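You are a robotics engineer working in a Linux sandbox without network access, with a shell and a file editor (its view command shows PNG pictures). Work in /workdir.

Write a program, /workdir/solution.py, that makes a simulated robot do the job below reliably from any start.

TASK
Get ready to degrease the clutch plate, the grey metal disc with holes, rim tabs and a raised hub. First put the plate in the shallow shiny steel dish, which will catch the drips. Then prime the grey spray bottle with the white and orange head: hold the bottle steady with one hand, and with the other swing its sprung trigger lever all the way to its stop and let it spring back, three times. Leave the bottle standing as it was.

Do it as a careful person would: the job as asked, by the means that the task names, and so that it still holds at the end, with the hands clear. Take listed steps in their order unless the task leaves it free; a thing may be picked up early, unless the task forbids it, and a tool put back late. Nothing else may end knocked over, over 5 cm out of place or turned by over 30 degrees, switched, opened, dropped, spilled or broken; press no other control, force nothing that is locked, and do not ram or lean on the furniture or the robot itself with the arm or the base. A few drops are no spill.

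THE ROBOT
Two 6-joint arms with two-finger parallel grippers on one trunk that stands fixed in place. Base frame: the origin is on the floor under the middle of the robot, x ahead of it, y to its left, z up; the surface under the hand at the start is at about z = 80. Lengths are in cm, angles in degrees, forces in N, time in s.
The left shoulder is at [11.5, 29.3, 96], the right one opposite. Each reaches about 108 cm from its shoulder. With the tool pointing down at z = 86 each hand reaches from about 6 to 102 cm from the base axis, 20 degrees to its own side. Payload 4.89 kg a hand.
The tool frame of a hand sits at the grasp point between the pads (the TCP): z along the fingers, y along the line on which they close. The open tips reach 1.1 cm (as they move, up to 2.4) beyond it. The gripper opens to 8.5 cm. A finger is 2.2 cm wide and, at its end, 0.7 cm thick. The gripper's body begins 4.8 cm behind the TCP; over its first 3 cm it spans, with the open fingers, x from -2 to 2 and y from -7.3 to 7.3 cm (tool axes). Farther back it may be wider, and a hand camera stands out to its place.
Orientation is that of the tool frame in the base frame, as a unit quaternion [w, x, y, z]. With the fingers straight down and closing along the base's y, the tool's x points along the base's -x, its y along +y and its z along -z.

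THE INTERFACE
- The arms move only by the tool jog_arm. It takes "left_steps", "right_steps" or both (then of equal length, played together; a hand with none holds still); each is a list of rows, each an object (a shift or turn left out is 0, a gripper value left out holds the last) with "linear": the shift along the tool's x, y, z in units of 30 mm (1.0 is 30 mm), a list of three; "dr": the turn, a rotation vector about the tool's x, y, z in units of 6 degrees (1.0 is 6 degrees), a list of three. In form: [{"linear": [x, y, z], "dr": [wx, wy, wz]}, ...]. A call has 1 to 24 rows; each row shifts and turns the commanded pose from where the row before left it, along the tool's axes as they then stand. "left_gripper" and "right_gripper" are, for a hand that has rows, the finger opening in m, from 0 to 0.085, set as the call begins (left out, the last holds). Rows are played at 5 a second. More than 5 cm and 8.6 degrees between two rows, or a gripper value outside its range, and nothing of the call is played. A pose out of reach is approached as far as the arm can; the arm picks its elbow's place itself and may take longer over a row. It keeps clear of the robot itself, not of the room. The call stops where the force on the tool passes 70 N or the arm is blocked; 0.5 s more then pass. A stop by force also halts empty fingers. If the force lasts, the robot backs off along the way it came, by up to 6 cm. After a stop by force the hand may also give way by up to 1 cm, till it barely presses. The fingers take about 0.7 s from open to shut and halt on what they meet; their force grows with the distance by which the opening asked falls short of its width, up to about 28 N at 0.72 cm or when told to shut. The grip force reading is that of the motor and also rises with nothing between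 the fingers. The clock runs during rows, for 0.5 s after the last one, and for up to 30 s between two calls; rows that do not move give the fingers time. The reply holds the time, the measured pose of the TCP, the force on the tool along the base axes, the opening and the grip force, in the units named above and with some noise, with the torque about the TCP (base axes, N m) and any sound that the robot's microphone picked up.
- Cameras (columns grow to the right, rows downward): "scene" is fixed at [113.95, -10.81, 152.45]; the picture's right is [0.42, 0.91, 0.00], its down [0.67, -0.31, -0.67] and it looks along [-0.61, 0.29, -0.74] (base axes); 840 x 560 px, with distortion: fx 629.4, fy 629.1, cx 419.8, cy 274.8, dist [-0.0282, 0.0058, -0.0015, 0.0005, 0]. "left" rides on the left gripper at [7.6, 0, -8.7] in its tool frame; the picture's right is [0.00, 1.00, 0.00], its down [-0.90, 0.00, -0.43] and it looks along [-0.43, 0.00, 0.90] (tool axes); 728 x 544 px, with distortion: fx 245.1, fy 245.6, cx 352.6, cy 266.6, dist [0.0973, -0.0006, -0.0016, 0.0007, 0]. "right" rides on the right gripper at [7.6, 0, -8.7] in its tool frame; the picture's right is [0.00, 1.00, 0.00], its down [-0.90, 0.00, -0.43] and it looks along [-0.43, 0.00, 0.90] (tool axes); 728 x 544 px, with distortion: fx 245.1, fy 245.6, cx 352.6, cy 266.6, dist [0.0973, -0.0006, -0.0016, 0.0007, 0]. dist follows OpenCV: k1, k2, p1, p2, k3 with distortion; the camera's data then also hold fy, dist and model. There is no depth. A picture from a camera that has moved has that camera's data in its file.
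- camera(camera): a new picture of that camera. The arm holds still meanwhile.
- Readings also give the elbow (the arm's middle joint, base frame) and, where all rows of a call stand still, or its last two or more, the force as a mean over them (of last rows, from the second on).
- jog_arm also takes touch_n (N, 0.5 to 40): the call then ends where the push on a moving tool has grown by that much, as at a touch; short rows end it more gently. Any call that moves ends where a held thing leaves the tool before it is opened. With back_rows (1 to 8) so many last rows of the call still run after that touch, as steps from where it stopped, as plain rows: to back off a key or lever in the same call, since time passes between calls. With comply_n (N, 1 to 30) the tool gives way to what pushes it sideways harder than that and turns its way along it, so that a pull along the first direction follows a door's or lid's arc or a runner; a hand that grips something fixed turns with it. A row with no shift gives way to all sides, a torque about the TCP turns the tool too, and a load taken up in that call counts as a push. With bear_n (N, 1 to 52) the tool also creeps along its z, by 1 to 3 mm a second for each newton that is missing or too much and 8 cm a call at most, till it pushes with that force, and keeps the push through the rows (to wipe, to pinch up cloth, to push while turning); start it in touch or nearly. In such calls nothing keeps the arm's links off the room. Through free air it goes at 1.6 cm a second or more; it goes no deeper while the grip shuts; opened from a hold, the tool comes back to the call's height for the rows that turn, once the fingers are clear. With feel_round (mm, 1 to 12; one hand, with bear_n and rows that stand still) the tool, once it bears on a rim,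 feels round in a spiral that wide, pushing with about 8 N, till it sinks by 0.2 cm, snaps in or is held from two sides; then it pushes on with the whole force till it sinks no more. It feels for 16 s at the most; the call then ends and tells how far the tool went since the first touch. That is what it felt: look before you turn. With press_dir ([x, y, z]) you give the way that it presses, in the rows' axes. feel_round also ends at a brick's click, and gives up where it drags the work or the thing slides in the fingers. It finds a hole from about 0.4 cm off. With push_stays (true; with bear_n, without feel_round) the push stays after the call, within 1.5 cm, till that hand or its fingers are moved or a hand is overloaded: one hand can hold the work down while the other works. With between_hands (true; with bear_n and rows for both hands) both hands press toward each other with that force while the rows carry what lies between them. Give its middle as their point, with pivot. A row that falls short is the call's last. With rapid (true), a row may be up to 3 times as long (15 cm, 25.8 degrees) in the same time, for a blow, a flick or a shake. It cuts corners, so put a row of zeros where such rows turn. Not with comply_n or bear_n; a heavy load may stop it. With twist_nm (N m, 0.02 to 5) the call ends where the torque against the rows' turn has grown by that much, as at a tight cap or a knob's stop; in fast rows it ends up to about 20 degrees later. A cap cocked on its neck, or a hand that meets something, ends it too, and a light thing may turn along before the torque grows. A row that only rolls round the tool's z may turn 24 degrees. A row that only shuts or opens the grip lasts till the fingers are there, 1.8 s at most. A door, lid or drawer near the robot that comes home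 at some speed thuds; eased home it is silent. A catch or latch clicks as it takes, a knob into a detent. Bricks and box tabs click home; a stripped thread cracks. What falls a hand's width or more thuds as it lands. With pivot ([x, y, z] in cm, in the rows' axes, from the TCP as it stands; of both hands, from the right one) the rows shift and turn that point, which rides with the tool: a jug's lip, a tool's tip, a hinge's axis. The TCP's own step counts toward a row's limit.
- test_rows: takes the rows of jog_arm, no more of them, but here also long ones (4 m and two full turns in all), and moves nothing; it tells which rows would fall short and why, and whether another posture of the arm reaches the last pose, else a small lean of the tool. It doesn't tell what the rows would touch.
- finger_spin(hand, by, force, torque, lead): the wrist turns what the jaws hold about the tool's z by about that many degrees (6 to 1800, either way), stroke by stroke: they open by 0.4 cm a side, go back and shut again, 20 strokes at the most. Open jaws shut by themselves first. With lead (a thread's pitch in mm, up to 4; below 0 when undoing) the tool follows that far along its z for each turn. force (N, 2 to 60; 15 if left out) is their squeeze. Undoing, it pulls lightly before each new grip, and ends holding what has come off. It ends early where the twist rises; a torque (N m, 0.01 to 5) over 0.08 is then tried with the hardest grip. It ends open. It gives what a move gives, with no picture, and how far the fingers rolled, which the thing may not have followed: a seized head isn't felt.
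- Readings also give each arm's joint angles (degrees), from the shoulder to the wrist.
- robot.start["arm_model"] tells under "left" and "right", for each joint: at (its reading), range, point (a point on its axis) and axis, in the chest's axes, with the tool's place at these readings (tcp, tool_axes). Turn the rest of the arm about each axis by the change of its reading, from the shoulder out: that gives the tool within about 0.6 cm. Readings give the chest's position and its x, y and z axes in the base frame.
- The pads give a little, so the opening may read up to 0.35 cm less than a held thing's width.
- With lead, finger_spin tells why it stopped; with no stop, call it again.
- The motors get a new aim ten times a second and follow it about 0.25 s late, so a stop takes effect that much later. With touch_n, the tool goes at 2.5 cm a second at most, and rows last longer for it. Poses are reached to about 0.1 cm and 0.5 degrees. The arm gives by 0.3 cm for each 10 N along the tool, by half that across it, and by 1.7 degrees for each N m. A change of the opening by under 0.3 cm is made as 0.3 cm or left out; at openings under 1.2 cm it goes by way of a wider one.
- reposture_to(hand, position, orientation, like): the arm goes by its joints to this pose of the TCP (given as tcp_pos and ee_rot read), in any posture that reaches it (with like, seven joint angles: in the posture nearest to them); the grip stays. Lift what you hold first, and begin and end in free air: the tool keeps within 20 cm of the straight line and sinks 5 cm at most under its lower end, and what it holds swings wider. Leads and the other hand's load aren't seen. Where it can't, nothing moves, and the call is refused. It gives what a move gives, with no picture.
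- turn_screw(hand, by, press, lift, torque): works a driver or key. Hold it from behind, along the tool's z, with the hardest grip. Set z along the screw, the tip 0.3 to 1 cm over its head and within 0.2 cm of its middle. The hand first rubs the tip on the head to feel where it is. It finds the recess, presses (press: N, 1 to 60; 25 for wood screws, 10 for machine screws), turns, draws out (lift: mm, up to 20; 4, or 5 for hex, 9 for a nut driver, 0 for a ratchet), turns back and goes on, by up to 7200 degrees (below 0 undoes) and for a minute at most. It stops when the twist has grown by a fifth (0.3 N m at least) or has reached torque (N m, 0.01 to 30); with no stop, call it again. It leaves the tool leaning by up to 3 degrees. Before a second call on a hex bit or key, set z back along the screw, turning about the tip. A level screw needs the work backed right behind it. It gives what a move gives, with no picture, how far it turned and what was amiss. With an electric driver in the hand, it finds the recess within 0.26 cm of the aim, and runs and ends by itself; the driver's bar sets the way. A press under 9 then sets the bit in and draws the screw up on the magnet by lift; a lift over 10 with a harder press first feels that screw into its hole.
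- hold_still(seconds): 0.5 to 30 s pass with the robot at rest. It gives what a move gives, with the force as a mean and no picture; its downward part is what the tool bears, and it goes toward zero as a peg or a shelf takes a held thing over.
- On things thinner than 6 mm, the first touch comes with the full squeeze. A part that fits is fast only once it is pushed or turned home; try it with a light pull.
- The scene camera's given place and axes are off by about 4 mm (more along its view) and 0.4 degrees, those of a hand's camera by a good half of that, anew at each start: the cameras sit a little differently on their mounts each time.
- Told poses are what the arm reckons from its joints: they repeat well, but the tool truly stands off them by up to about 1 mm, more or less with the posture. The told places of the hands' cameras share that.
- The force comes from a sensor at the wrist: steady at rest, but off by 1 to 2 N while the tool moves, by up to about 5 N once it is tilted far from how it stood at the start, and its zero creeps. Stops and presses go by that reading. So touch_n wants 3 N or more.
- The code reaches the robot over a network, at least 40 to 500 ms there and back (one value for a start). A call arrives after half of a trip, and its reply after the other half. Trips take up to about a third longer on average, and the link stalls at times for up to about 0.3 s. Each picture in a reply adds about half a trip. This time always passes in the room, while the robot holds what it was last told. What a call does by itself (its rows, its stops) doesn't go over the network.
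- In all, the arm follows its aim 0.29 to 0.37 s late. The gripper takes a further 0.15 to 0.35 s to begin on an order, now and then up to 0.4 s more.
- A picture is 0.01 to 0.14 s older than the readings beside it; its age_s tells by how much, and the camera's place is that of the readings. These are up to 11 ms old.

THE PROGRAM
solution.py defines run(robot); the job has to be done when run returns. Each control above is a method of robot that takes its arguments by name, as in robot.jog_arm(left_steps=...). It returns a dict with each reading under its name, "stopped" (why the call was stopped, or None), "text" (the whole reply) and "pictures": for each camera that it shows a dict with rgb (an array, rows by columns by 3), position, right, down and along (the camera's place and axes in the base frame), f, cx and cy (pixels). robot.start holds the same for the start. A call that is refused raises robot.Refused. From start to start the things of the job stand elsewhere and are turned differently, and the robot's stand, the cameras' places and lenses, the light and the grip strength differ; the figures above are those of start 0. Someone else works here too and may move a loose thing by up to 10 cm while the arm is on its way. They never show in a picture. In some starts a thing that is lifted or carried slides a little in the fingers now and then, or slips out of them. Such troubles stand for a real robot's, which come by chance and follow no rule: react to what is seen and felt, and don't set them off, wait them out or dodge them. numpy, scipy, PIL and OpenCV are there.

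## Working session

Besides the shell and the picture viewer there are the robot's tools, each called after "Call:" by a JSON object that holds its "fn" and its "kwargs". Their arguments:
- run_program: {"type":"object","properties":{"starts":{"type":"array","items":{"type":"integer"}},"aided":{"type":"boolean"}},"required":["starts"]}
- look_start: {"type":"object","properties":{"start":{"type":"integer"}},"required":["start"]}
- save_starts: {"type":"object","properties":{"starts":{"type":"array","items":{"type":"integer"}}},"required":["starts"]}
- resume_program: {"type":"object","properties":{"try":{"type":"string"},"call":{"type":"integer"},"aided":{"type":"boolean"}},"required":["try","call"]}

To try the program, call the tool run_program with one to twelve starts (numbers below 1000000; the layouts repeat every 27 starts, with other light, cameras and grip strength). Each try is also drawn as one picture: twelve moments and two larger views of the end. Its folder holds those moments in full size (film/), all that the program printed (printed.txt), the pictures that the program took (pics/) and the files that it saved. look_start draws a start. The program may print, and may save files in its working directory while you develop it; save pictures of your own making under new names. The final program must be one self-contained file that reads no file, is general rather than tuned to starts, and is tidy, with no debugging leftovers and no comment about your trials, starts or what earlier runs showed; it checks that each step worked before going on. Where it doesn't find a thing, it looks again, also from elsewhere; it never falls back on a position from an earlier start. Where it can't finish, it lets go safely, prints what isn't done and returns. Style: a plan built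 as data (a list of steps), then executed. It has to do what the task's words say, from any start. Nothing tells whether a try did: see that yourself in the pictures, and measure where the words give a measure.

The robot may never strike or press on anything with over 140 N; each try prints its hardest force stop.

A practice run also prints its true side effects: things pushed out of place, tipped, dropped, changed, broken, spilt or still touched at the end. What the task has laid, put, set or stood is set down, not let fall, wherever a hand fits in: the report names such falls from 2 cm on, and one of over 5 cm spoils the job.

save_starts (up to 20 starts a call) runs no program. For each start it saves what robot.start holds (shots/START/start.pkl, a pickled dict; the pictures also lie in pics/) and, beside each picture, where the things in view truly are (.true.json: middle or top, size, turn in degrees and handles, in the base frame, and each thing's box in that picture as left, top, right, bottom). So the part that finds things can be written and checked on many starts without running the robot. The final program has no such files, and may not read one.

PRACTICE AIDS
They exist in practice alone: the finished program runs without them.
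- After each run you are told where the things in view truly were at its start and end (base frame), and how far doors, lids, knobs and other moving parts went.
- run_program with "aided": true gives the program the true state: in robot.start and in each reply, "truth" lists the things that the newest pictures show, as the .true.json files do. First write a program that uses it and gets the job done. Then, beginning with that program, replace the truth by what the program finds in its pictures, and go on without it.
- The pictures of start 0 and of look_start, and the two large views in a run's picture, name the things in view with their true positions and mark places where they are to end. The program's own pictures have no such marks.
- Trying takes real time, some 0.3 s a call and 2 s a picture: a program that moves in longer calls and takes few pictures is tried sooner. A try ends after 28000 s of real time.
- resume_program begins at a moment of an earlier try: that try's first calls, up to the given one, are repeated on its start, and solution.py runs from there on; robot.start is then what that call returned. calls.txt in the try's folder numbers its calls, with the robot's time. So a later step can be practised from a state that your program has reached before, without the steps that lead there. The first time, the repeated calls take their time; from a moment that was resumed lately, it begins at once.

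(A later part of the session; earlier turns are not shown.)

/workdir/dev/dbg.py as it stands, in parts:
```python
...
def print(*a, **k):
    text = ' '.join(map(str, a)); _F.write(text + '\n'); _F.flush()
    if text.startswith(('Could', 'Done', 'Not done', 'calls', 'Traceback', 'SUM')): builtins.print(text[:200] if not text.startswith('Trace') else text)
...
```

Call:
{"fn": "run_program", "kwargs": {"starts": [1012,1013,1014,1015,1016,1017,1018,1019,1020,1021,1022,1023]}}

```text
start 1012: the program ran to its end; ended at 234 s after 181 calls; force stops 0; side effects: none; picture: runs/032_start1012/film.png
truly, at the start (base frame, cm): clutch plate middle [92.9, 22.7, 81.7], turned -164.0 degrees; bolt dish middle [74.0, 24.3, 82.1], turned -100.0 degrees; degreaser spray middle [49.9, -23.9, 91.2], turned -31.0 degrees; degreaser spray trigger middle [47.2, -22.3, 98.0], turned to -0.0 degrees (shut 0.0, open 20.0); charging cable middle [63.4, 48.8, 81.9]; taped parcel middle [72.4, 49.4, 82.5], turned -90.0 degrees; large USB plug middle [47.3, 62.6, 80.3], turned 79.0 degrees; small USB plug middle [68.2, 65.7, 80.3], turned 163.0 degrees; long spanner middle [85.8, 62.0, 80.4], turned -3.0 degrees
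truly, at the end (base frame, cm): clutch plate middle [74.0, 24.3, 83.6], turned -163.0 degrees; bolt dish middle [74.0, 24.3, 82.1], turned -100.0 degrees; degreaser spray middle [49.9, -23.9, 91.2], turned -31.0 degrees; degreaser spray trigger middle [47.2, -22.3, 98.0], turned to -0.0 degrees (shut 0.0, open 20.0); charging cable middle [63.4, 48.8, 81.9]
truly, parts that move: degreaser spray trigger turns from 0 (shut) to 20 (open) degrees: -0 at the start, -0 to 20 on the way, -0 at the end
Done: the plate lies in the dish, and the bottle is primed and stands.

start 1013: the program ran to its end; ended at 281 s after 180 calls; force stops 0; side effects: none; picture: runs/032_start1013/film.png
truly, at the start (base frame, cm): clutch plate middle [94.1, 9.0, 81.7], turned -33.0 degrees; bolt dish middle [61.7, 18.3, 82.1], turned 163.0 degrees; degreaser spray middle [44.1, -8.6, 91.2], turned 163.0 degrees; degreaser spray trigger middle [47.0, -9.5, 98.0], turned to -0.0 degrees (shut 0.0, open 20.0); charging cable middle [63.4, 53.8, 81.9]; taped parcel middle [72.4, 54.4, 82.5], turned -90.0 degrees; toothbrush middle [89.1, -13.1, 80.7], turned 125.0 degrees; small USB plug middle [68.2, 70.7, 80.3], turned 163.0 degrees; large USB plug middle [47.3, 67.6, 80.3], turned 79.0 degrees
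truly, at the end (base frame, cm): clutch plate middle [61.6, 18.2, 83.6], turned -34.0 degrees; bolt dish middle [61.6, 18.2, 82.1], turned 163.0 degrees; degreaser spray middle [44.1, -8.5, 91.2], turned 164.0 degrees; degreaser spray trigger middle [47.0, -9.4, 98.0], turned to -0.0 degrees (shut 0.0, open 20.0)
truly, parts that move: degreaser spray trigger turns from 0 (shut) to 20 (open) degrees: -0 at the start, -0 to 20 on the way, -0 at the end
Done: the plate lies in the dish, and the bottle is primed and stands.

start 1014: the program ran to its end; ended at 260 s after 195 calls; force stops 0; side effects: none; picture: runs/032_start1014/film.png
truly, at the start (base frame, cm): clutch plate middle [88.8, 19.3, 81.7], turned 59.0 degrees; bolt dish middle [70.0, 30.3, 82.1], turned -79.0 degrees; degreaser spray middle [50.9, -25.5, 91.2], turned -40.0 degrees; degreaser spray trigger middle [48.6, -23.5, 98.0], turned to -0.0 degrees (shut 0.0, open 20.0); charging cable middle [68.4, 53.8, 81.9]; taped parcel middle [77.4, 54.4, 82.5], turned -90.0 degrees; large USB plug middle [52.3, 67.6, 80.3], turned 79.0 degrees; small USB plug middle [73.2, 70.7, 80.3], turned 163.0 degrees
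truly, at the end (base frame, cm): clutch plate middle [70.0, 30.2, 83.6], turned 59.0 degrees; bolt dish middle [70.0, 30.2, 82.1], turned -80.0 degrees; degreaser spray middle [51.0, -25.4, 91.2], turned -40.0 degrees; degreaser spray trigger middle [48.7, -23.4, 98.0], turned to -0.0 degrees (shut 0.0, open 20.0)
truly, parts that move: degreaser spray trigger turns from 0 (shut) to 20 (open) degrees: -0 at the start, -0 to 20 on the way, -0 at the end
Could not grip the plate by its hub: the plate is not where it was.
Done: the plate lies in the dish, and the bottle is primed and stands.

start 1015: the program ran to its end; ended at 266 s after 195 calls; force stops 0; side effects: none; picture: runs/032_start1015/film.png
truly, at the start (base frame, cm): clutch plate middle [68.8, 8.5, 81.7], turned -172.0 degrees; bolt dish middle [70.9, 33.8, 82.1], turned -78.0 degrees; degreaser spray middle [47.3, -14.9, 91.2], turned -42.0 degrees; degreaser spray trigger middle [45.0, -12.9, 98.0], turned to -0.0 degrees (shut 0.0, open 20.0); charging cable middle [63.4, 53.8, 81.9]; taped parcel middle [72.4, 54.4, 82.5], turned -90.0 degrees; toothbrush middle [89.1, -13.1, 80.7], turned 125.0 degrees
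truly, at the end (base frame, cm): clutch plate middle [70.9, 33.8, 83.6], turned -173.0 degrees; bolt dish middle [70.9, 33.8, 82.1], turned -78.0 degrees; degreaser spray middle [47.4, -14.9, 91.2], turned -42.0 degrees; degreaser spray trigger middle [45.1, -12.8, 98.0], turned to -0.0 degrees (shut 0.0, open 20.0)
truly, parts that move: degreaser spray trigger turns from 0 (shut) to 20 (open) degrees: -0 at the start, -0 to 20 on the way, -0 at the end
Could not grip the plate by its hub: the plate is not where it was.
Done: the plate lies in the dish, and the bottle is primed and stands.

start 1016: the program ran to its end; ended at 240 s after 173 calls; force stops 0; side effects: none; picture: runs/032_start1016/film.png
truly, at the start (base frame, cm): clutch plate middle [74.3, -3.8, 81.7], turned -11.0 degrees; bolt dish middle [82.3, 27.8, 82.1], turned -147.0 degrees; degreaser spray middle [49.1, -2.6, 91.2], turned 139.0 degrees; degreaser spray trigger middle [51.4, -4.6, 98.0], turned to -0.0 degrees (shut 0.0, open 20.0); charging cable middle [63.4, 53.8, 81.9]; taped parcel middle [72.4, 54.4, 82.5], turned -90.0 degrees; toothbrush middle [89.1, -13.1, 80.7], turned 125.0 degrees; large USB plug middle [47.3, 67.6, 80.3], turned 79.0 degrees; small USB plug middle [68.2, 70.7, 80.3], turned 163.0 degrees; fan cowl middle [88.9, -45.0, 82.3], turned -60.0 degrees
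truly, at the end (base frame, cm): clutch plate middle [82.3, 27.8, 83.6], turned -9.0 degrees; bolt dish middle [82.3, 27.8, 82.1], turned -147.0 degrees; degreaser spray middle [49.1, -2.5, 91.2], turned 138.0 degrees; degreaser spray trigger middle [51.4, -4.6, 98.0], turned to -0.0 degrees (shut 0.0, open 20.0)
truly, parts that move: degreaser spray trigger turns from 0 (shut) to 20 (open) degrees: -0 at the start, -0 to 20 on the way, -0 at the end
Done: the plate lies in the dish, and the bottle is primed and stands.

start 1017: the program ran to its end; ended at 302 s after 185 calls; force stops 0; side effects: none; picture: runs/032_start1017/film.png
truly, at the start (base frame, cm): clutch plate middle [94.1, 12.5, 81.7], turned -118.0 degrees; bolt dish middle [68.8, 2.1, 82.1], turned 71.0 degrees; degreaser spray middle [44.7, -17.0, 91.2], turned 167.0 degrees; degreaser spray trigger middle [47.7, -17.7, 98.0], turned to -0.0 degrees (shut 0.0, open 20.0); fan cowl middle [88.9, -50.0, 82.3], turned -60.0 degrees; toothbrush middle [89.1, -18.1, 80.7], turned 125.0 degrees; charging cable middle [63.4, 48.8, 81.9]; oil seal box middle [78.8, -67.4, 81.3], turned -28.0 degrees; paper sheet middle [77.6, -67.7, 80.0], its own corners [[77.2, -56.1, 80.0], [69.5, -71.2, 80.0], [78.2, -78.7, 80.0], [85.3, -64.8, 80.0]], 100% lying open; taped parcel middle [72.4, 49.4, 82.5], turned -90.0 degrees; 35 mm case bolt middle [89.7, -64.4, 80.7], turned -110.0 degrees; 40 mm case bolt middle [96.0, -59.4, 80.7], turned -90.0 degrees; 40 mm case bolt middle [93.1, -62.4, 80.7], turned -65.0 degrees; 30 mm case bolt middle [92.0, -67.0, 80.7], turned -20.0 degrees; 45 mm case bolt middle [88.4, -69.3, 80.7], turned -30.0 degrees; 30 mm case bolt middle [95.6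, -65.9, 80.7], turned -98.0 degrees
truly, at the end (base frame, cm): clutch plate middle [68.8, 2.0, 83.6], turned -113.0 degrees; bolt dish middle [68.8, 2.0, 82.1], turned 71.0 degrees; degreaser spray middle [44.7, -17.1, 91.2], turned 167.0 degrees; degreaser spray trigger middle [47.7, -17.8, 98.0], turned to -0.0 degrees (shut 0.0, open 20.0); charging cable middle [63.4, 48.8, 81.9]
truly, parts that move: degreaser spray trigger turns from 0 (shut) to 20 (open) degrees: -0 at the start, -0 to 20 on the way, -0 at the end
Done: the plate lies in the dish, and the bottle is primed and stands.

start 1018: the program ran to its end; ended at 512 s after 278 calls; force stops 0; side effects: spray was pushed out of place; picture: runs/032_start1018/film.png
truly, at the start (base frame, cm): clutch plate middle [68.0, -0.6, 81.7], turned 115.0 degrees; bolt dish middle [63.7, 24.8, 82.1], turned 42.0 degrees; degreaser spray middle [40.5, -5.9, 82.3], turned -25.0 degrees; degreaser spray trigger middle [40.6, 1.5, 81.7], turned to -0.0 degrees (shut 0.0, open 20.0); fan cowl middle [83.9, -40.0, 82.3], turned -60.0 degrees; oil seal box middle [73.8, -57.4, 81.3], turned -28.0 degrees; paper sheet middle [72.6, -57.7, 80.0], its own corners [[72.2, -46.1, 80.0], [64.5, -61.2, 80.0], [73.2, -68.7, 80.0], [80.3, -54.8, 80.0]], 100% lying open; 35 mm case bolt middle [84.8, -54.4, 80.7], turned -110.0 degrees; 40 mm case bolt middle [88.1, -52.4, 80.7], turned -65.0 degrees; toothbrush middle [84.1, -8.1, 80.7], turned 125.0 degrees; 40 mm case bolt middle [91.0, -49.4, 80.7], turned -90.0 degrees; charging cable middle [58.4, 58.8, 81.9]; 45 mm case bolt middle [83.4, -59.3, 80.7], turned -30.0 degrees; 30 mm case bolt middle [87.0, -57.0, 80.7], turned -20.0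 degrees
truly, at the end (base frame, cm): clutch plate middle [63.7, 24.8, 83.6], turned 115.0 degrees; bolt dish middle [63.7, 24.8, 82.1], turned 42.0 degrees; degreaser spray middle [42.2, 10.7, 82.2], turned -44.0 degrees; degreaser spray trigger middle [44.7, 17.7, 81.6], turned to -0.0 degrees (shut 0.0, open 20.0)
truly, parts that move: degreaser spray trigger turns from 0 (shut) to 20 (open) degrees: -0 at the start, -0 to -0 on the way, -0 at the end
Could not grip the plate by its hub: the plate is not where it was.
Could not stand the bottle up: the bottle has fallen back.
Could not stand the bottle up: the bottle did not follow the hand.
Could not stand the bottle up: the bottle did not follow the hand.
Could not stand the bottle up: the bottle has fallen back.
Could not stand the bottle up: the bottle did not follow the hand.
Could not stand the bottle up: no hand can stand the bottle up.
Could not stand the bottle up: no hand can stand the bottle up.
Could not stand the bottle up: no hand can stand the bottle up.
Could not stand the bottle up: no hand can stand the bottle up.
Could not stand the bottle up: no hand can stand the bottle up.
Could not stand the bottle up: no hand can stand the bottle up.
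Could not stand the bottle up: no hand can stand the bottle up.
Could not stand the bottle up: no hand can stand the bottle up.
Could not stand the bottle up: no hand can stand the bottle up.
Could not stand the bottle up: no hand can stand the bottle up.
Not done: stand the bottle up; hold the bottle steady; feel for the trigger; work the trigger, stroke 1; work the trigger, stroke 2; work the trigger, stroke 3; let go of the bottle; check that the plate lies in the dish and the bottle stands.

start 1019: the program ran to its end; ended at 238 s after 179 calls; force stops 0; side effects: none; picture: runs/032_start1019/film.png
truly, at the start (base frame, cm): clutch plate middle [87.7, 10.5, 81.7], turned 149.0 degrees; bolt dish middle [61.2, 3.4, 82.1], turned -158.0 degrees; degreaser spray middle [56.9, -35.5, 91.2], turned 161.0 degrees; degreaser spray trigger middle [59.8, -36.5, 98.0], turned to -0.0 degrees (shut 0.0, open 20.0); charging cable middle [63.4, 48.8, 81.9]; taped parcel middle [72.4, 49.4, 82.5], turned -90.0 degrees; toothbrush middle [89.1, -18.1, 80.7], turned 125.0 degrees; fan cowl middle [88.9, -50.0, 82.3], turned -60.0 degrees
truly, at the end (base frame, cm): clutch plate middle [61.2, 3.3, 83.6], turned 149.0 degrees; bolt dish middle [61.2, 3.3, 82.1], turned -158.0 degrees; degreaser spray middle [56.9, -35.4, 91.2], turned 162.0 degrees; degreaser spray trigger middle [59.8, -36.3, 98.0], turned to -0.0 degrees (shut 0.0, open 20.0); charging cable middle [63.4, 48.8, 81.9]
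truly, parts that move: degreaser spray trigger turns from 0 (shut) to 20 (open) degrees: -0 at the start, -0 to 20 on the way, -0 at the end
Done: the plate lies in the dish, and the bottle is primed and stands.

start 1020: the program ran to its end; ended at 226 s after 171 calls; force stops 0; side effects: none; picture: runs/032_start1020/film.png
truly, at the start (base frame, cm): clutch plate middle [79.1, 28.4, 81.7], turned 77.0 degrees; bolt dish middle [59.3, 31.8, 82.1], turned -107.0 degrees; degreaser spray middle [46.4, -5.0, 91.2], turned -57.0 degrees; degreaser spray trigger middle [44.8, -2.4, 98.0], turned to -0.0 degrees (shut 0.0, open 20.0); charging cable middle [58.4, 58.8, 81.9]; taped parcel middle [67.4, 59.4, 82.5], turned -90.0 degrees; toothbrush middle [84.1, -8.1, 80.7], turned 125.0 degrees; small USB plug middle [63.1, 75.7, 80.3], turned 163.0 degrees; large USB plug middle [42.3, 72.6, 80.3], turned 79.0 degrees; long spanner middle [80.8, 72.0, 80.4], turned -3.0 degrees
truly, at the end (base frame, cm): clutch plate middle [59.3, 31.7, 83.6], turned 78.0 degrees; bolt dish middle [59.3, 31.7, 82.1], turned -108.0 degrees; degreaser spray middle [46.4, -5.0, 91.2], turned -57.0 degrees; degreaser spray trigger middle [44.8, -2.4, 98.0], turned to -0.0 degrees (shut 0.0, open 20.0)
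truly, parts that move: degreaser spray trigger turns from 0 (shut) to 20 (open) degrees: -0 at the start, -0 to 20 on the way, -0 at the end
Done: the plate lies in the dish, and the bottle is primed and stands.

start 1021: the program ran to its end; ended at 332 s after 205 calls; force stops 0; side effects: none; picture: runs/032_start1021/film.png
truly, at the start (base frame, cm): clutch plate middle [94.8, 9.5, 81.7], turned -2.0 degrees; bolt dish middle [71.5, 32.1, 82.1], turned 157.0 degrees; degreaser spray middle [44.5, -20.3, 91.2], turned -44.0 degrees; degreaser spray trigger middle [42.3, -18.2, 98.0], turned to -0.0 degrees (shut 0.0, open 20.0); charging cable middle [63.4, 53.8, 81.9]
truly, at the end (base frame, cm): clutch plate middle [71.3, 31.9, 83.6], turned -2.0 degrees; bolt dish middle [71.4, 31.9, 82.1], turned 157.0 degrees; degreaser spray middle [44.6, -20.3, 91.2], turned -44.0 degrees; degreaser spray trigger middle [42.3, -18.2, 98.0], turned to -0.0 degrees (shut 0.0, open 20.0)
truly, parts that move: degreaser spray trigger turns from 0 (shut) to 20 (open) degrees: -0 at the start, -0 to 20 on the way, -0 at the end
Could not carry the plate to the dish: the left hand was stopped in row 7 (left hand): the held thing left the tool; the commanded pose is now the measured one.
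Done: the plate lies in the dish, and the bottle is primed and stands.

start 1022: the program ran to its end; ended at 203 s after 174 calls; force stops 0; side effects: none; picture: runs/032_start1022/film.png
truly, at the start (base frame, cm): clutch plate middle [73.1, -5.6, 81.7], turned 94.0 degrees; bolt dish middle [82.4, 11.0, 82.1], turned -173.0 degrees; degreaser spray middle [52.6, 3.6, 91.2], turned -58.0 degrees; degreaser spray trigger middle [50.9, 6.2, 98.0], turned to -0.0 degrees (shut 0.0, open 20.0); charging cable middle [63.4, 58.8, 81.9]; toothbrush middle [89.1, -8.1, 80.7], turned 125.0 degrees; taped parcel middle [72.4, 59.4, 82.5], turned -90.0 degrees
truly, at the end (base frame, cm): clutch plate middle [82.4, 11.0, 83.6], turned 94.0 degrees; bolt dish middle [82.4, 11.0, 82.1], turned -173.0 degrees; degreaser spray middle [52.6, 3.6, 91.2], turned -58.0 degrees; degreaser spray trigger middle [51.0, 6.2, 98.0], turned to -0.0 degrees (shut 0.0, open 20.0)
truly, parts that move: degreaser spray trigger turns from 0 (shut) to 20 (open) degrees: -0 at the start, -0 to 20 on the way, -0 at the end
Done: the plate lies in the dish, and the bottle is primed and stands.

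start 1023: the program ran to its end; ended at 249 s after 189 calls; force stops 0; side effects: none; picture: runs/032_start1023/film.png
truly, at the start (base frame, cm): clutch plate middle [82.2, 20.6, 81.7], turned -173.0 degrees; bolt dish middle [62.6, 26.2, 82.1], turned -146.0 degrees; degreaser spray middle [44.2, -23.0, 91.2], turned -51.0 degrees; degreaser spray trigger middle [42.2, -20.6, 98.0], turned to -0.0 degrees (shut 0.0, open 20.0); charging cable middle [63.4, 58.8, 81.9]; taped parcel middle [72.4, 59.4, 82.5], turned -90.0 degrees; fan cowl middle [88.9, -40.0, 82.3], turned -60.0 degrees; toothbrush middle [89.1, -8.1, 80.7], turned 125.0 degrees
truly, at the end (base frame, cm): clutch plate middle [62.6, 26.2, 83.6], turned -172.0 degrees; bolt dish middle [62.6, 26.2, 82.1], turned -146.0 degrees; degreaser spray middle [44.2, -22.9, 91.2], turned -51.0 degrees; degreaser spray trigger middle [42.3, -20.5, 98.0], turned to -0.0 degrees (shut 0.0, open 20.0)
truly, parts that move: degreaser spray trigger turns from 0 (shut) to 20 (open) degrees: -0 at the start, -0 to 20 on the way, -0 at the end
Could not carry the plate to the dish: the left hand was stopped in row 7 (left hand): the held thing left the tool; the commanded pose is now the measured one.
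Done: the plate lies in the dish, and the bottle is primed and stands.
```

View /workdir/runs/032_start1018/film.png

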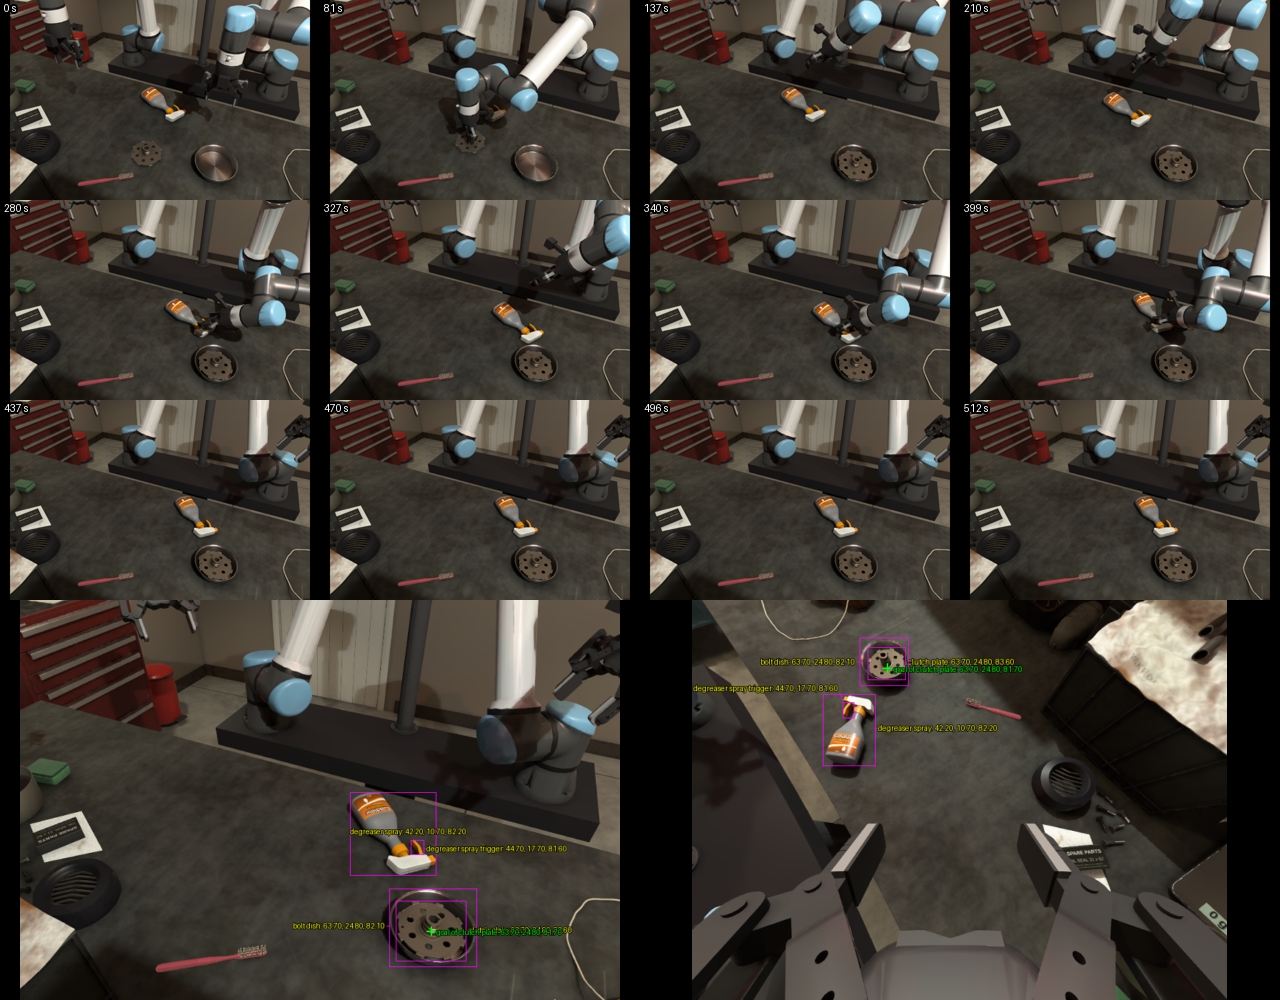

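```bash
cd /workdir/runs/032_start1018; awk '{printf "%s:%s:%s ", $1,$2,substr($4,1,3)}' calls.txt | cut -c1-4200 | tail -c 3400; echo; ls pics | grep png | tr '\n' ' ' | tail -c 2200
```

```text
30:74.4:cam 31:77.5:jog 32:77.7:cam 33:81.0:jog 34:81.3:cam 35:84.8:jog 36:85.1:cam 37:85.5:cam 38:86.0:cam 39:86.7:cam 40:87.1:cam 41:92.7:jog 42:92.9:cam 43:93.6:cam 44:94.0:cam 45:95.8:jog 46:99.8:jog 47:100.0:cam 48:100.9:cam 49:101.3:cam 50:106.0:jog 51:106.2:cam 52:107.0:cam 53:107.4:cam 54:109.2:hol 55:113.3:jog 56:115.7:jog 57:120.2:jog 58:120.5:cam 59:121.3:tes 60:122.9:jog 61:128.6:jog 62:129.6:jog 63:132.8:jog 64:133.9:tes 65:137.1:jog 66:137.3:cam 67:137.7:cam 68:138.1:cam 69:140.2:jog 70:140.4:cam 71:140.7:cam 72:141.2:cam 73:142.7:jog 74:142.9:cam 75:143.3:cam 76:143.6:cam 77:146.1:jog 78:146.3:cam 79:146.6:cam 80:147.1:cam 81:149.5:jog 82:149.8:cam 83:150.2:cam 84:150.5:cam 85:152.8:jog 86:153.1:cam 87:153.5:cam 88:153.9:cam 89:157.9:jog 90:169.3:jog 91:172.4:jog 92:175.3:jog 93:179.8:jog 94:180.5:tes 95:182.2:jog 96:187.4:jog 97:188.6:jog 98:188.8:cam 99:189.2:cam 100:189.5:cam 101:195.4:cam 102:195.8:cam 103:196.1:cam 104:205.1:jog 105:206.4:tes 106:209.8:jog 107:210.0:cam 108:210.4:cam 109:210.7:cam 110:212.9:jog 111:213.1:cam 112:213.5:cam 113:213.9:cam 114:215.2:jog 115:215.5:cam 116:215.8:cam 117:216.2:cam 118:218.6:jog 119:218.8:cam 120:219.2:cam 121:219.5:cam 122:221.9:jog 123:222.1:cam 124:222.5:cam 125:222.8:cam 126:225.4:jog 127:225.6:cam 128:226.0:cam 129:226.3:cam 130:230.3:jog 131:242.2:jog 132:244.7:jog 133:247.1:jog 134:251.6:jog 135:252.3:tes 136:254.1:jog 137:259.2:jog 138:259.4:cam 139:259.8:cam 140:260.2:cam 141:269.5:jog 142:271.0:tes 143:273.7:jog 144:274.0:cam 145:274.4:cam 146:274.8:cam 147:277.1:jog 148:277.5:cam 149:277.8:cam 150:278.2:cam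 151:279.6:jog 152:279.9:cam 153:280.3:cam 154:280.7:cam 155:283.0:jog 156:283.3:cam 157:283.7:cam 158:284.1:cam 159:286.5:jog 160:286.7:cam 161:287.1:cam 162:287.5:cam 163:291.6:jog 164:291.8:cam 165:292.2:cam 166:292.6:cam 167:296.8:jog 168:301.1:jog 169:303.8:jog 170:308.2:jog 171:308.5:tes 172:310.2:jog 173:312.8:jog 174:313.1:cam 175:313.5:cam 176:313.8:cam 177:322.8:jog 178:324.2:tes 179:327.0:jog 180:327.2:cam 181:327.6:cam 182:327.9:cam 183:330.2:jog 184:330.4:cam 185:330.8:cam 186:331.1:cam 187:332.5:jog 188:332.8:cam 189:333.1:cam 190:333.5:cam 191:336.0:jog 192:336.2:cam 193:336.6:cam 194:336.9:cam 195:339.3:jog 196:339.6:cam 197:339.9:cam 198:340.3:cam 199:344.0:jog 200:344.2:cam 201:344.6:cam 202:344.9:cam 203:348.7:jog 204:358.4:jog 205:361.2:jog 206:365.6:jog 207:365.9:tes 208:367.4:jog 209:372.6:jog 210:372.9:cam 211:373.2:cam 212:373.6:cam 213:380.0:cam 214:380.4:cam 215:380.7:cam 216:390.3:jog 217:392.0:tes 218:395.3:jog 219:395.5:cam 220:395.9:cam 221:396.4:cam 222:398.7:jog 223:399.0:cam 224:399.4:cam 225:399.8:cam 226:401.2:jog 227:401.5:cam 228:401.9:cam 229:402.3:cam 230:404.7:jog 231:405.0:cam 232:405.4:cam 233:405.7:cam 234:408.1:jog 235:408.4:cam 236:408.7:cam 237:409.1:cam 238:412.7:jog 239:412.9:cam 240:413.3:cam 241:413.6:cam 242:417.2:jog 243:424.1:jog 244:426.8:jog 245:431.3:jog 246:431.5:tes 247:433.0:jog 248:436.5:jog 249:436.8:cam 250:437.1:cam 251:437.5:cam 252:443.9:cam 253:444.3:cam 254:444.7:cam 255:452.1:cam 256:452.4:cam 257:452.8:cam 258:461.4:cam 259:461.8:cam 260:462.2:cam 261:470.4:cam 262:470.8:cam 263:471.1:cam 264:479.0:cam 265:479.4:cam 266:479.7:cam 267:487.6:cam 268:487.9:cam 269:488.4:cam 270:495.7:cam 271:496.0:cam 272:496.4:cam 273:503.3:cam 274:503.8:cam 275:504.2:cam 276:511.3:cam 277:511.7:cam 278:512.1:cam 

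ng 019_left.png 026_scene.png 027_left.png 028_right.png 036_left.png 039_left.png 041_left.png 044_left.png 046_scene.png 047_right.png 048_left.png 049_scene.png 050_right.png 053_left.png 054_scene.png 055_right.png 059_left.png 060_scene.png 061_right.png 063_left.png 065_scene.png 066_right.png 073_left.png 083_scene.png 084_left.png 085_right.png 087_scene.png 088_left.png 089_right.png 091_scene.png 092_left.png 093_right.png 095_scene.png 096_left.png 097_right.png 099_scene.png 100_left.png 101_right.png 103_scene.png 104_left.png 105_right.png 117_scene.png 118_left.png 119_right.png 120_scene.png 121_left.png 122_right.png 127_scene.png 128_left.png 129_right.png 131_scene.png 132_left.png 133_right.png 135_scene.png 136_left.png 137_right.png 139_scene.png 140_left.png 141_right.png 143_scene.png 144_left.png 145_right.png 147_scene.png 148_left.png 149_right.png 160_scene.png 161_left.png 162_right.png 167_scene.png 168_left.png 169_right.png 171_scene.png 172_left.png 173_right.png 175_scene.png 176_left.png 177_right.png 179_scene.png 180_left.png 181_right.png 183_scene.png 184_left.png 185_right.png 187_scene.png 188_left.png 189_right.png 198_scene.png 199_left.png 200_right.png 204_scene.png 205_left.png 206_right.png 208_scene.png 209_left.png 210_right.png 212_scene.png 213_left.png 214_right.png 216_scene.png 217_left.png 218_right.png 220_scene.png 221_left.png 222_right.png 224_scene.png 225_left.png 226_right.png 235_scene.png 236_left.png 237_right.png 238_scene.png 239_left.png 240_right.png 244_scene.png 245_left.png 246_right.png 248_scene.png 249_left.png 250_right.png 252_scene.png 253_left.png 254_right.png 256_scene.png 257_left.png 258_right.png 260_scene.png 261_left.png 262_right.png 264_scene.png 265_left.png 266_right.png 275_scene.png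 276_left.png 277_right.png 278_scene.png 279_left.png 280_right.png 281_scene.png 282_left.png 283_right.png 284_scene.png 285_left.png 286_right.png 287_scene.png 288_left.png 289_right.png 290_scene.png 291_left.png 292_right.png 293_scene.png 294_left.png 295_right.png 296_scene.png 297_left.png 298_right.png 299_scene.png 300_left.png 301_right.png 302_scene.png 303_left.png 304_right.png 
```

```bash
cd /workdir; cat > solution.py <<'E'
def run(robot):
    r = robot.start
    print({k: r[k] for k in r if k.startswith('left_') and 'joint' not in k and 'elbow' not in k}, r['stopped'])
    print([(t['name'], t['centre'], t.get('yaw'), t.get('tilt')) for t in r.get('truth', []) if t['name'] == 'degreaser spray'])
    for c in ('scene', 'left', 'right'): robot.camera(camera=c)
E
```

```text
(no output)
```

Call:
{"fn": "resume_program", "kwargs": {"try": "032_start1018", "call": 89, "aided": true}}

```text
start 1018: the program ran to its end; ended at 159 s after 3 calls; force stops 0; side effects: spray is still touched; picture: runs/033_start1018/film.png
truly, at the start (base frame, cm): clutch plate middle [68.0, -0.6, 81.7], turned 115.0 degrees; bolt dish middle [63.7, 24.8, 82.1], turned 42.0 degrees; degreaser spray middle [40.5, -5.9, 82.3], turned -25.0 degrees; degreaser spray trigger middle [40.6, 1.5, 81.7], turned to -0.0 degrees (shut 0.0, open 20.0); fan cowl middle [83.9, -40.0, 82.3], turned -60.0 degrees; oil seal box middle [73.8, -57.4, 81.3], turned -28.0 degrees; paper sheet middle [72.6, -57.7, 80.0], its own corners [[72.2, -46.1, 80.0], [64.5, -61.2, 80.0], [73.2, -68.7, 80.0], [80.3, -54.8, 80.0]], 100% lying open; 35 mm case bolt middle [84.8, -54.4, 80.7], turned -110.0 degrees; 40 mm case bolt middle [88.1, -52.4, 80.7], turned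 -65.0 degrees; toothbrush middle [84.1, -8.1, 80.7], turned 125.0 degrees; 40 mm case bolt middle [91.0, -49.4, 80.7], turned -90.0 degrees; charging cable middle [58.4, 58.8, 81.9]; 45 mm case bolt middle [83.4, -59.3, 80.7], turned -30.0 degrees; 30 mm case bolt middle [87.0, -57.0, 80.7], turned -20.0 degrees
truly, at the end (base frame, cm): clutch plate middle [63.7, 24.8, 83.6], turned 115.0 degrees; bolt dish middle [63.7, 24.8, 82.1], turned 42.0 degrees; degreaser spray middle [40.5, -6.0, 82.3], turned -26.0 degrees; toothbrush middle [84.1, -8.1, 80.7], turned 125.0 degrees
truly, parts that move: degreaser spray trigger turns from 0 (shut) to 20 (open) degrees: -0 at the start, -0 to -0 on the way, -0 at the end
{'left_tcp_pos': [42.53, -3.79, 82.91], 'left_ee_rot': [-0.288, -0.505, 0.793, -0.182], 'left_ft_force': [-0.7, -0.5, 2.4], 'left_mean force': [-0.71, -0.53, 2.37], 'left_ft_torque': [0.27, -0.17, 0.07], 'left_gripper_width': 4.48, 'left_grasp_force': 42.5} None
[('degreaser spray', [40.5, -6.0, 82.3], -26.0, 95)]
```

Call:
{"fn": "resume_program", "kwargs": {"try": "032_start1018", "call": 91, "aided": true}}

```text
start 1018: the program ran to its end; ended at 174 s after 3 calls; force stops 0; side effects: spray was pushed out of place; spray is still touched; picture: runs/034_start1018/film.png
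truly, at the start (base frame, cm): clutch plate middle [68.0, -0.6, 81.7], turned 115.0 degrees; bolt dish middle [63.7, 24.8, 82.1], turned 42.0 degrees; degreaser spray middle [40.5, -5.9, 82.3], turned -25.0 degrees; degreaser spray trigger middle [40.6, 1.5, 81.7], turned to -0.0 degrees (shut 0.0, open 20.0); fan cowl middle [83.9, -40.0, 82.3], turned -60.0 degrees; oil seal box middle [73.8, -57.4, 81.3], turned -28.0 degrees; paper sheet middle [72.6, -57.7, 80.0], its own corners [[72.2, -46.1, 80.0], [64.5, -61.2, 80.0], [73.2, -68.7, 80.0], [80.3, -54.8, 80.0]], 100% lying open; 35 mm case bolt middle [84.8, -54.4, 80.7], turned -110.0 degrees; 40 mm case bolt middle [88.1, -52.4, 80.7], turned -65.0 degrees; toothbrush middle [84.1, -8.1, 80.7], turned 125.0 degrees; 40 mm case bolt middle [91.0, -49.4, 80.7], turned -90.0 degrees; charging cable middle [58.4, 58.8, 81.9]; 45 mm case bolt middle [83.4, -59.3, 80.7], turned -30.0 degrees; 30 mm case bolt middle [87.0, -57.0, 80.7], turned -20.0 degrees
truly, at the end (base frame, cm): clutch plate middle [63.7, 24.8, 83.6], turned 115.0 degrees; bolt dish middle [63.7, 24.8, 82.1], turned 42.0 degrees; degreaser spray middle [38.9, -9.8, 90.1], turned -25.0 degrees; degreaser spray trigger middle [37.9, -4.6, 95.3], turned to -0.0 degrees (shut 0.0, open 20.0)
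truly, parts that move: degreaser spray trigger turns from 0 (shut) to 20 (open) degrees: -0 at the start, -0 to -0 on the way, -0 at the end
{'left_tcp_pos': [40.05, -9.5, 93.91], 'left_ee_rot': [0.387, -0.481, 0.747, 0.248], 'left_ft_force': [1.7, 1.9, 0.2], 'left_ft_torque': [0.03, -0.02, 0.08], 'left_gripper_width': 2.83, 'left_grasp_force': 43.1} None
[('degreaser spray', [38.9, -9.8, 90.1], -25.0, 39)]
```

```bash
cd /workdir/runs; ls 034_start1018/pics 033_start1018/pics | grep png | tr '\n' ' '; python - <<'E'
from PIL import Image
import glob
im=Image.new('RGB',(1260,840))
for r,run in enumerate(('033','034')):
    for c,cam in enumerate(('scene','left','right')):
        f=sorted(glob.glob(f'/workdir/runs/{run}_start1018/pics/*_{cam}.png'))[-1]
        a=Image.open(f).convert('RGB')
        box={'scene':(330,130,610,410),'left':(110,60,590,540),'right':(130,100,410,380)}[cam]
        im.paste(a.crop(box).resize((420,420),Image.LANCZOS),(420*c,420*r))
im.save('/workdir/pics/lean.png')
E
```

```text
112_scene.png 113_left.png 114_right.png 116_scene.png 117_left.png 118_right.png 
```

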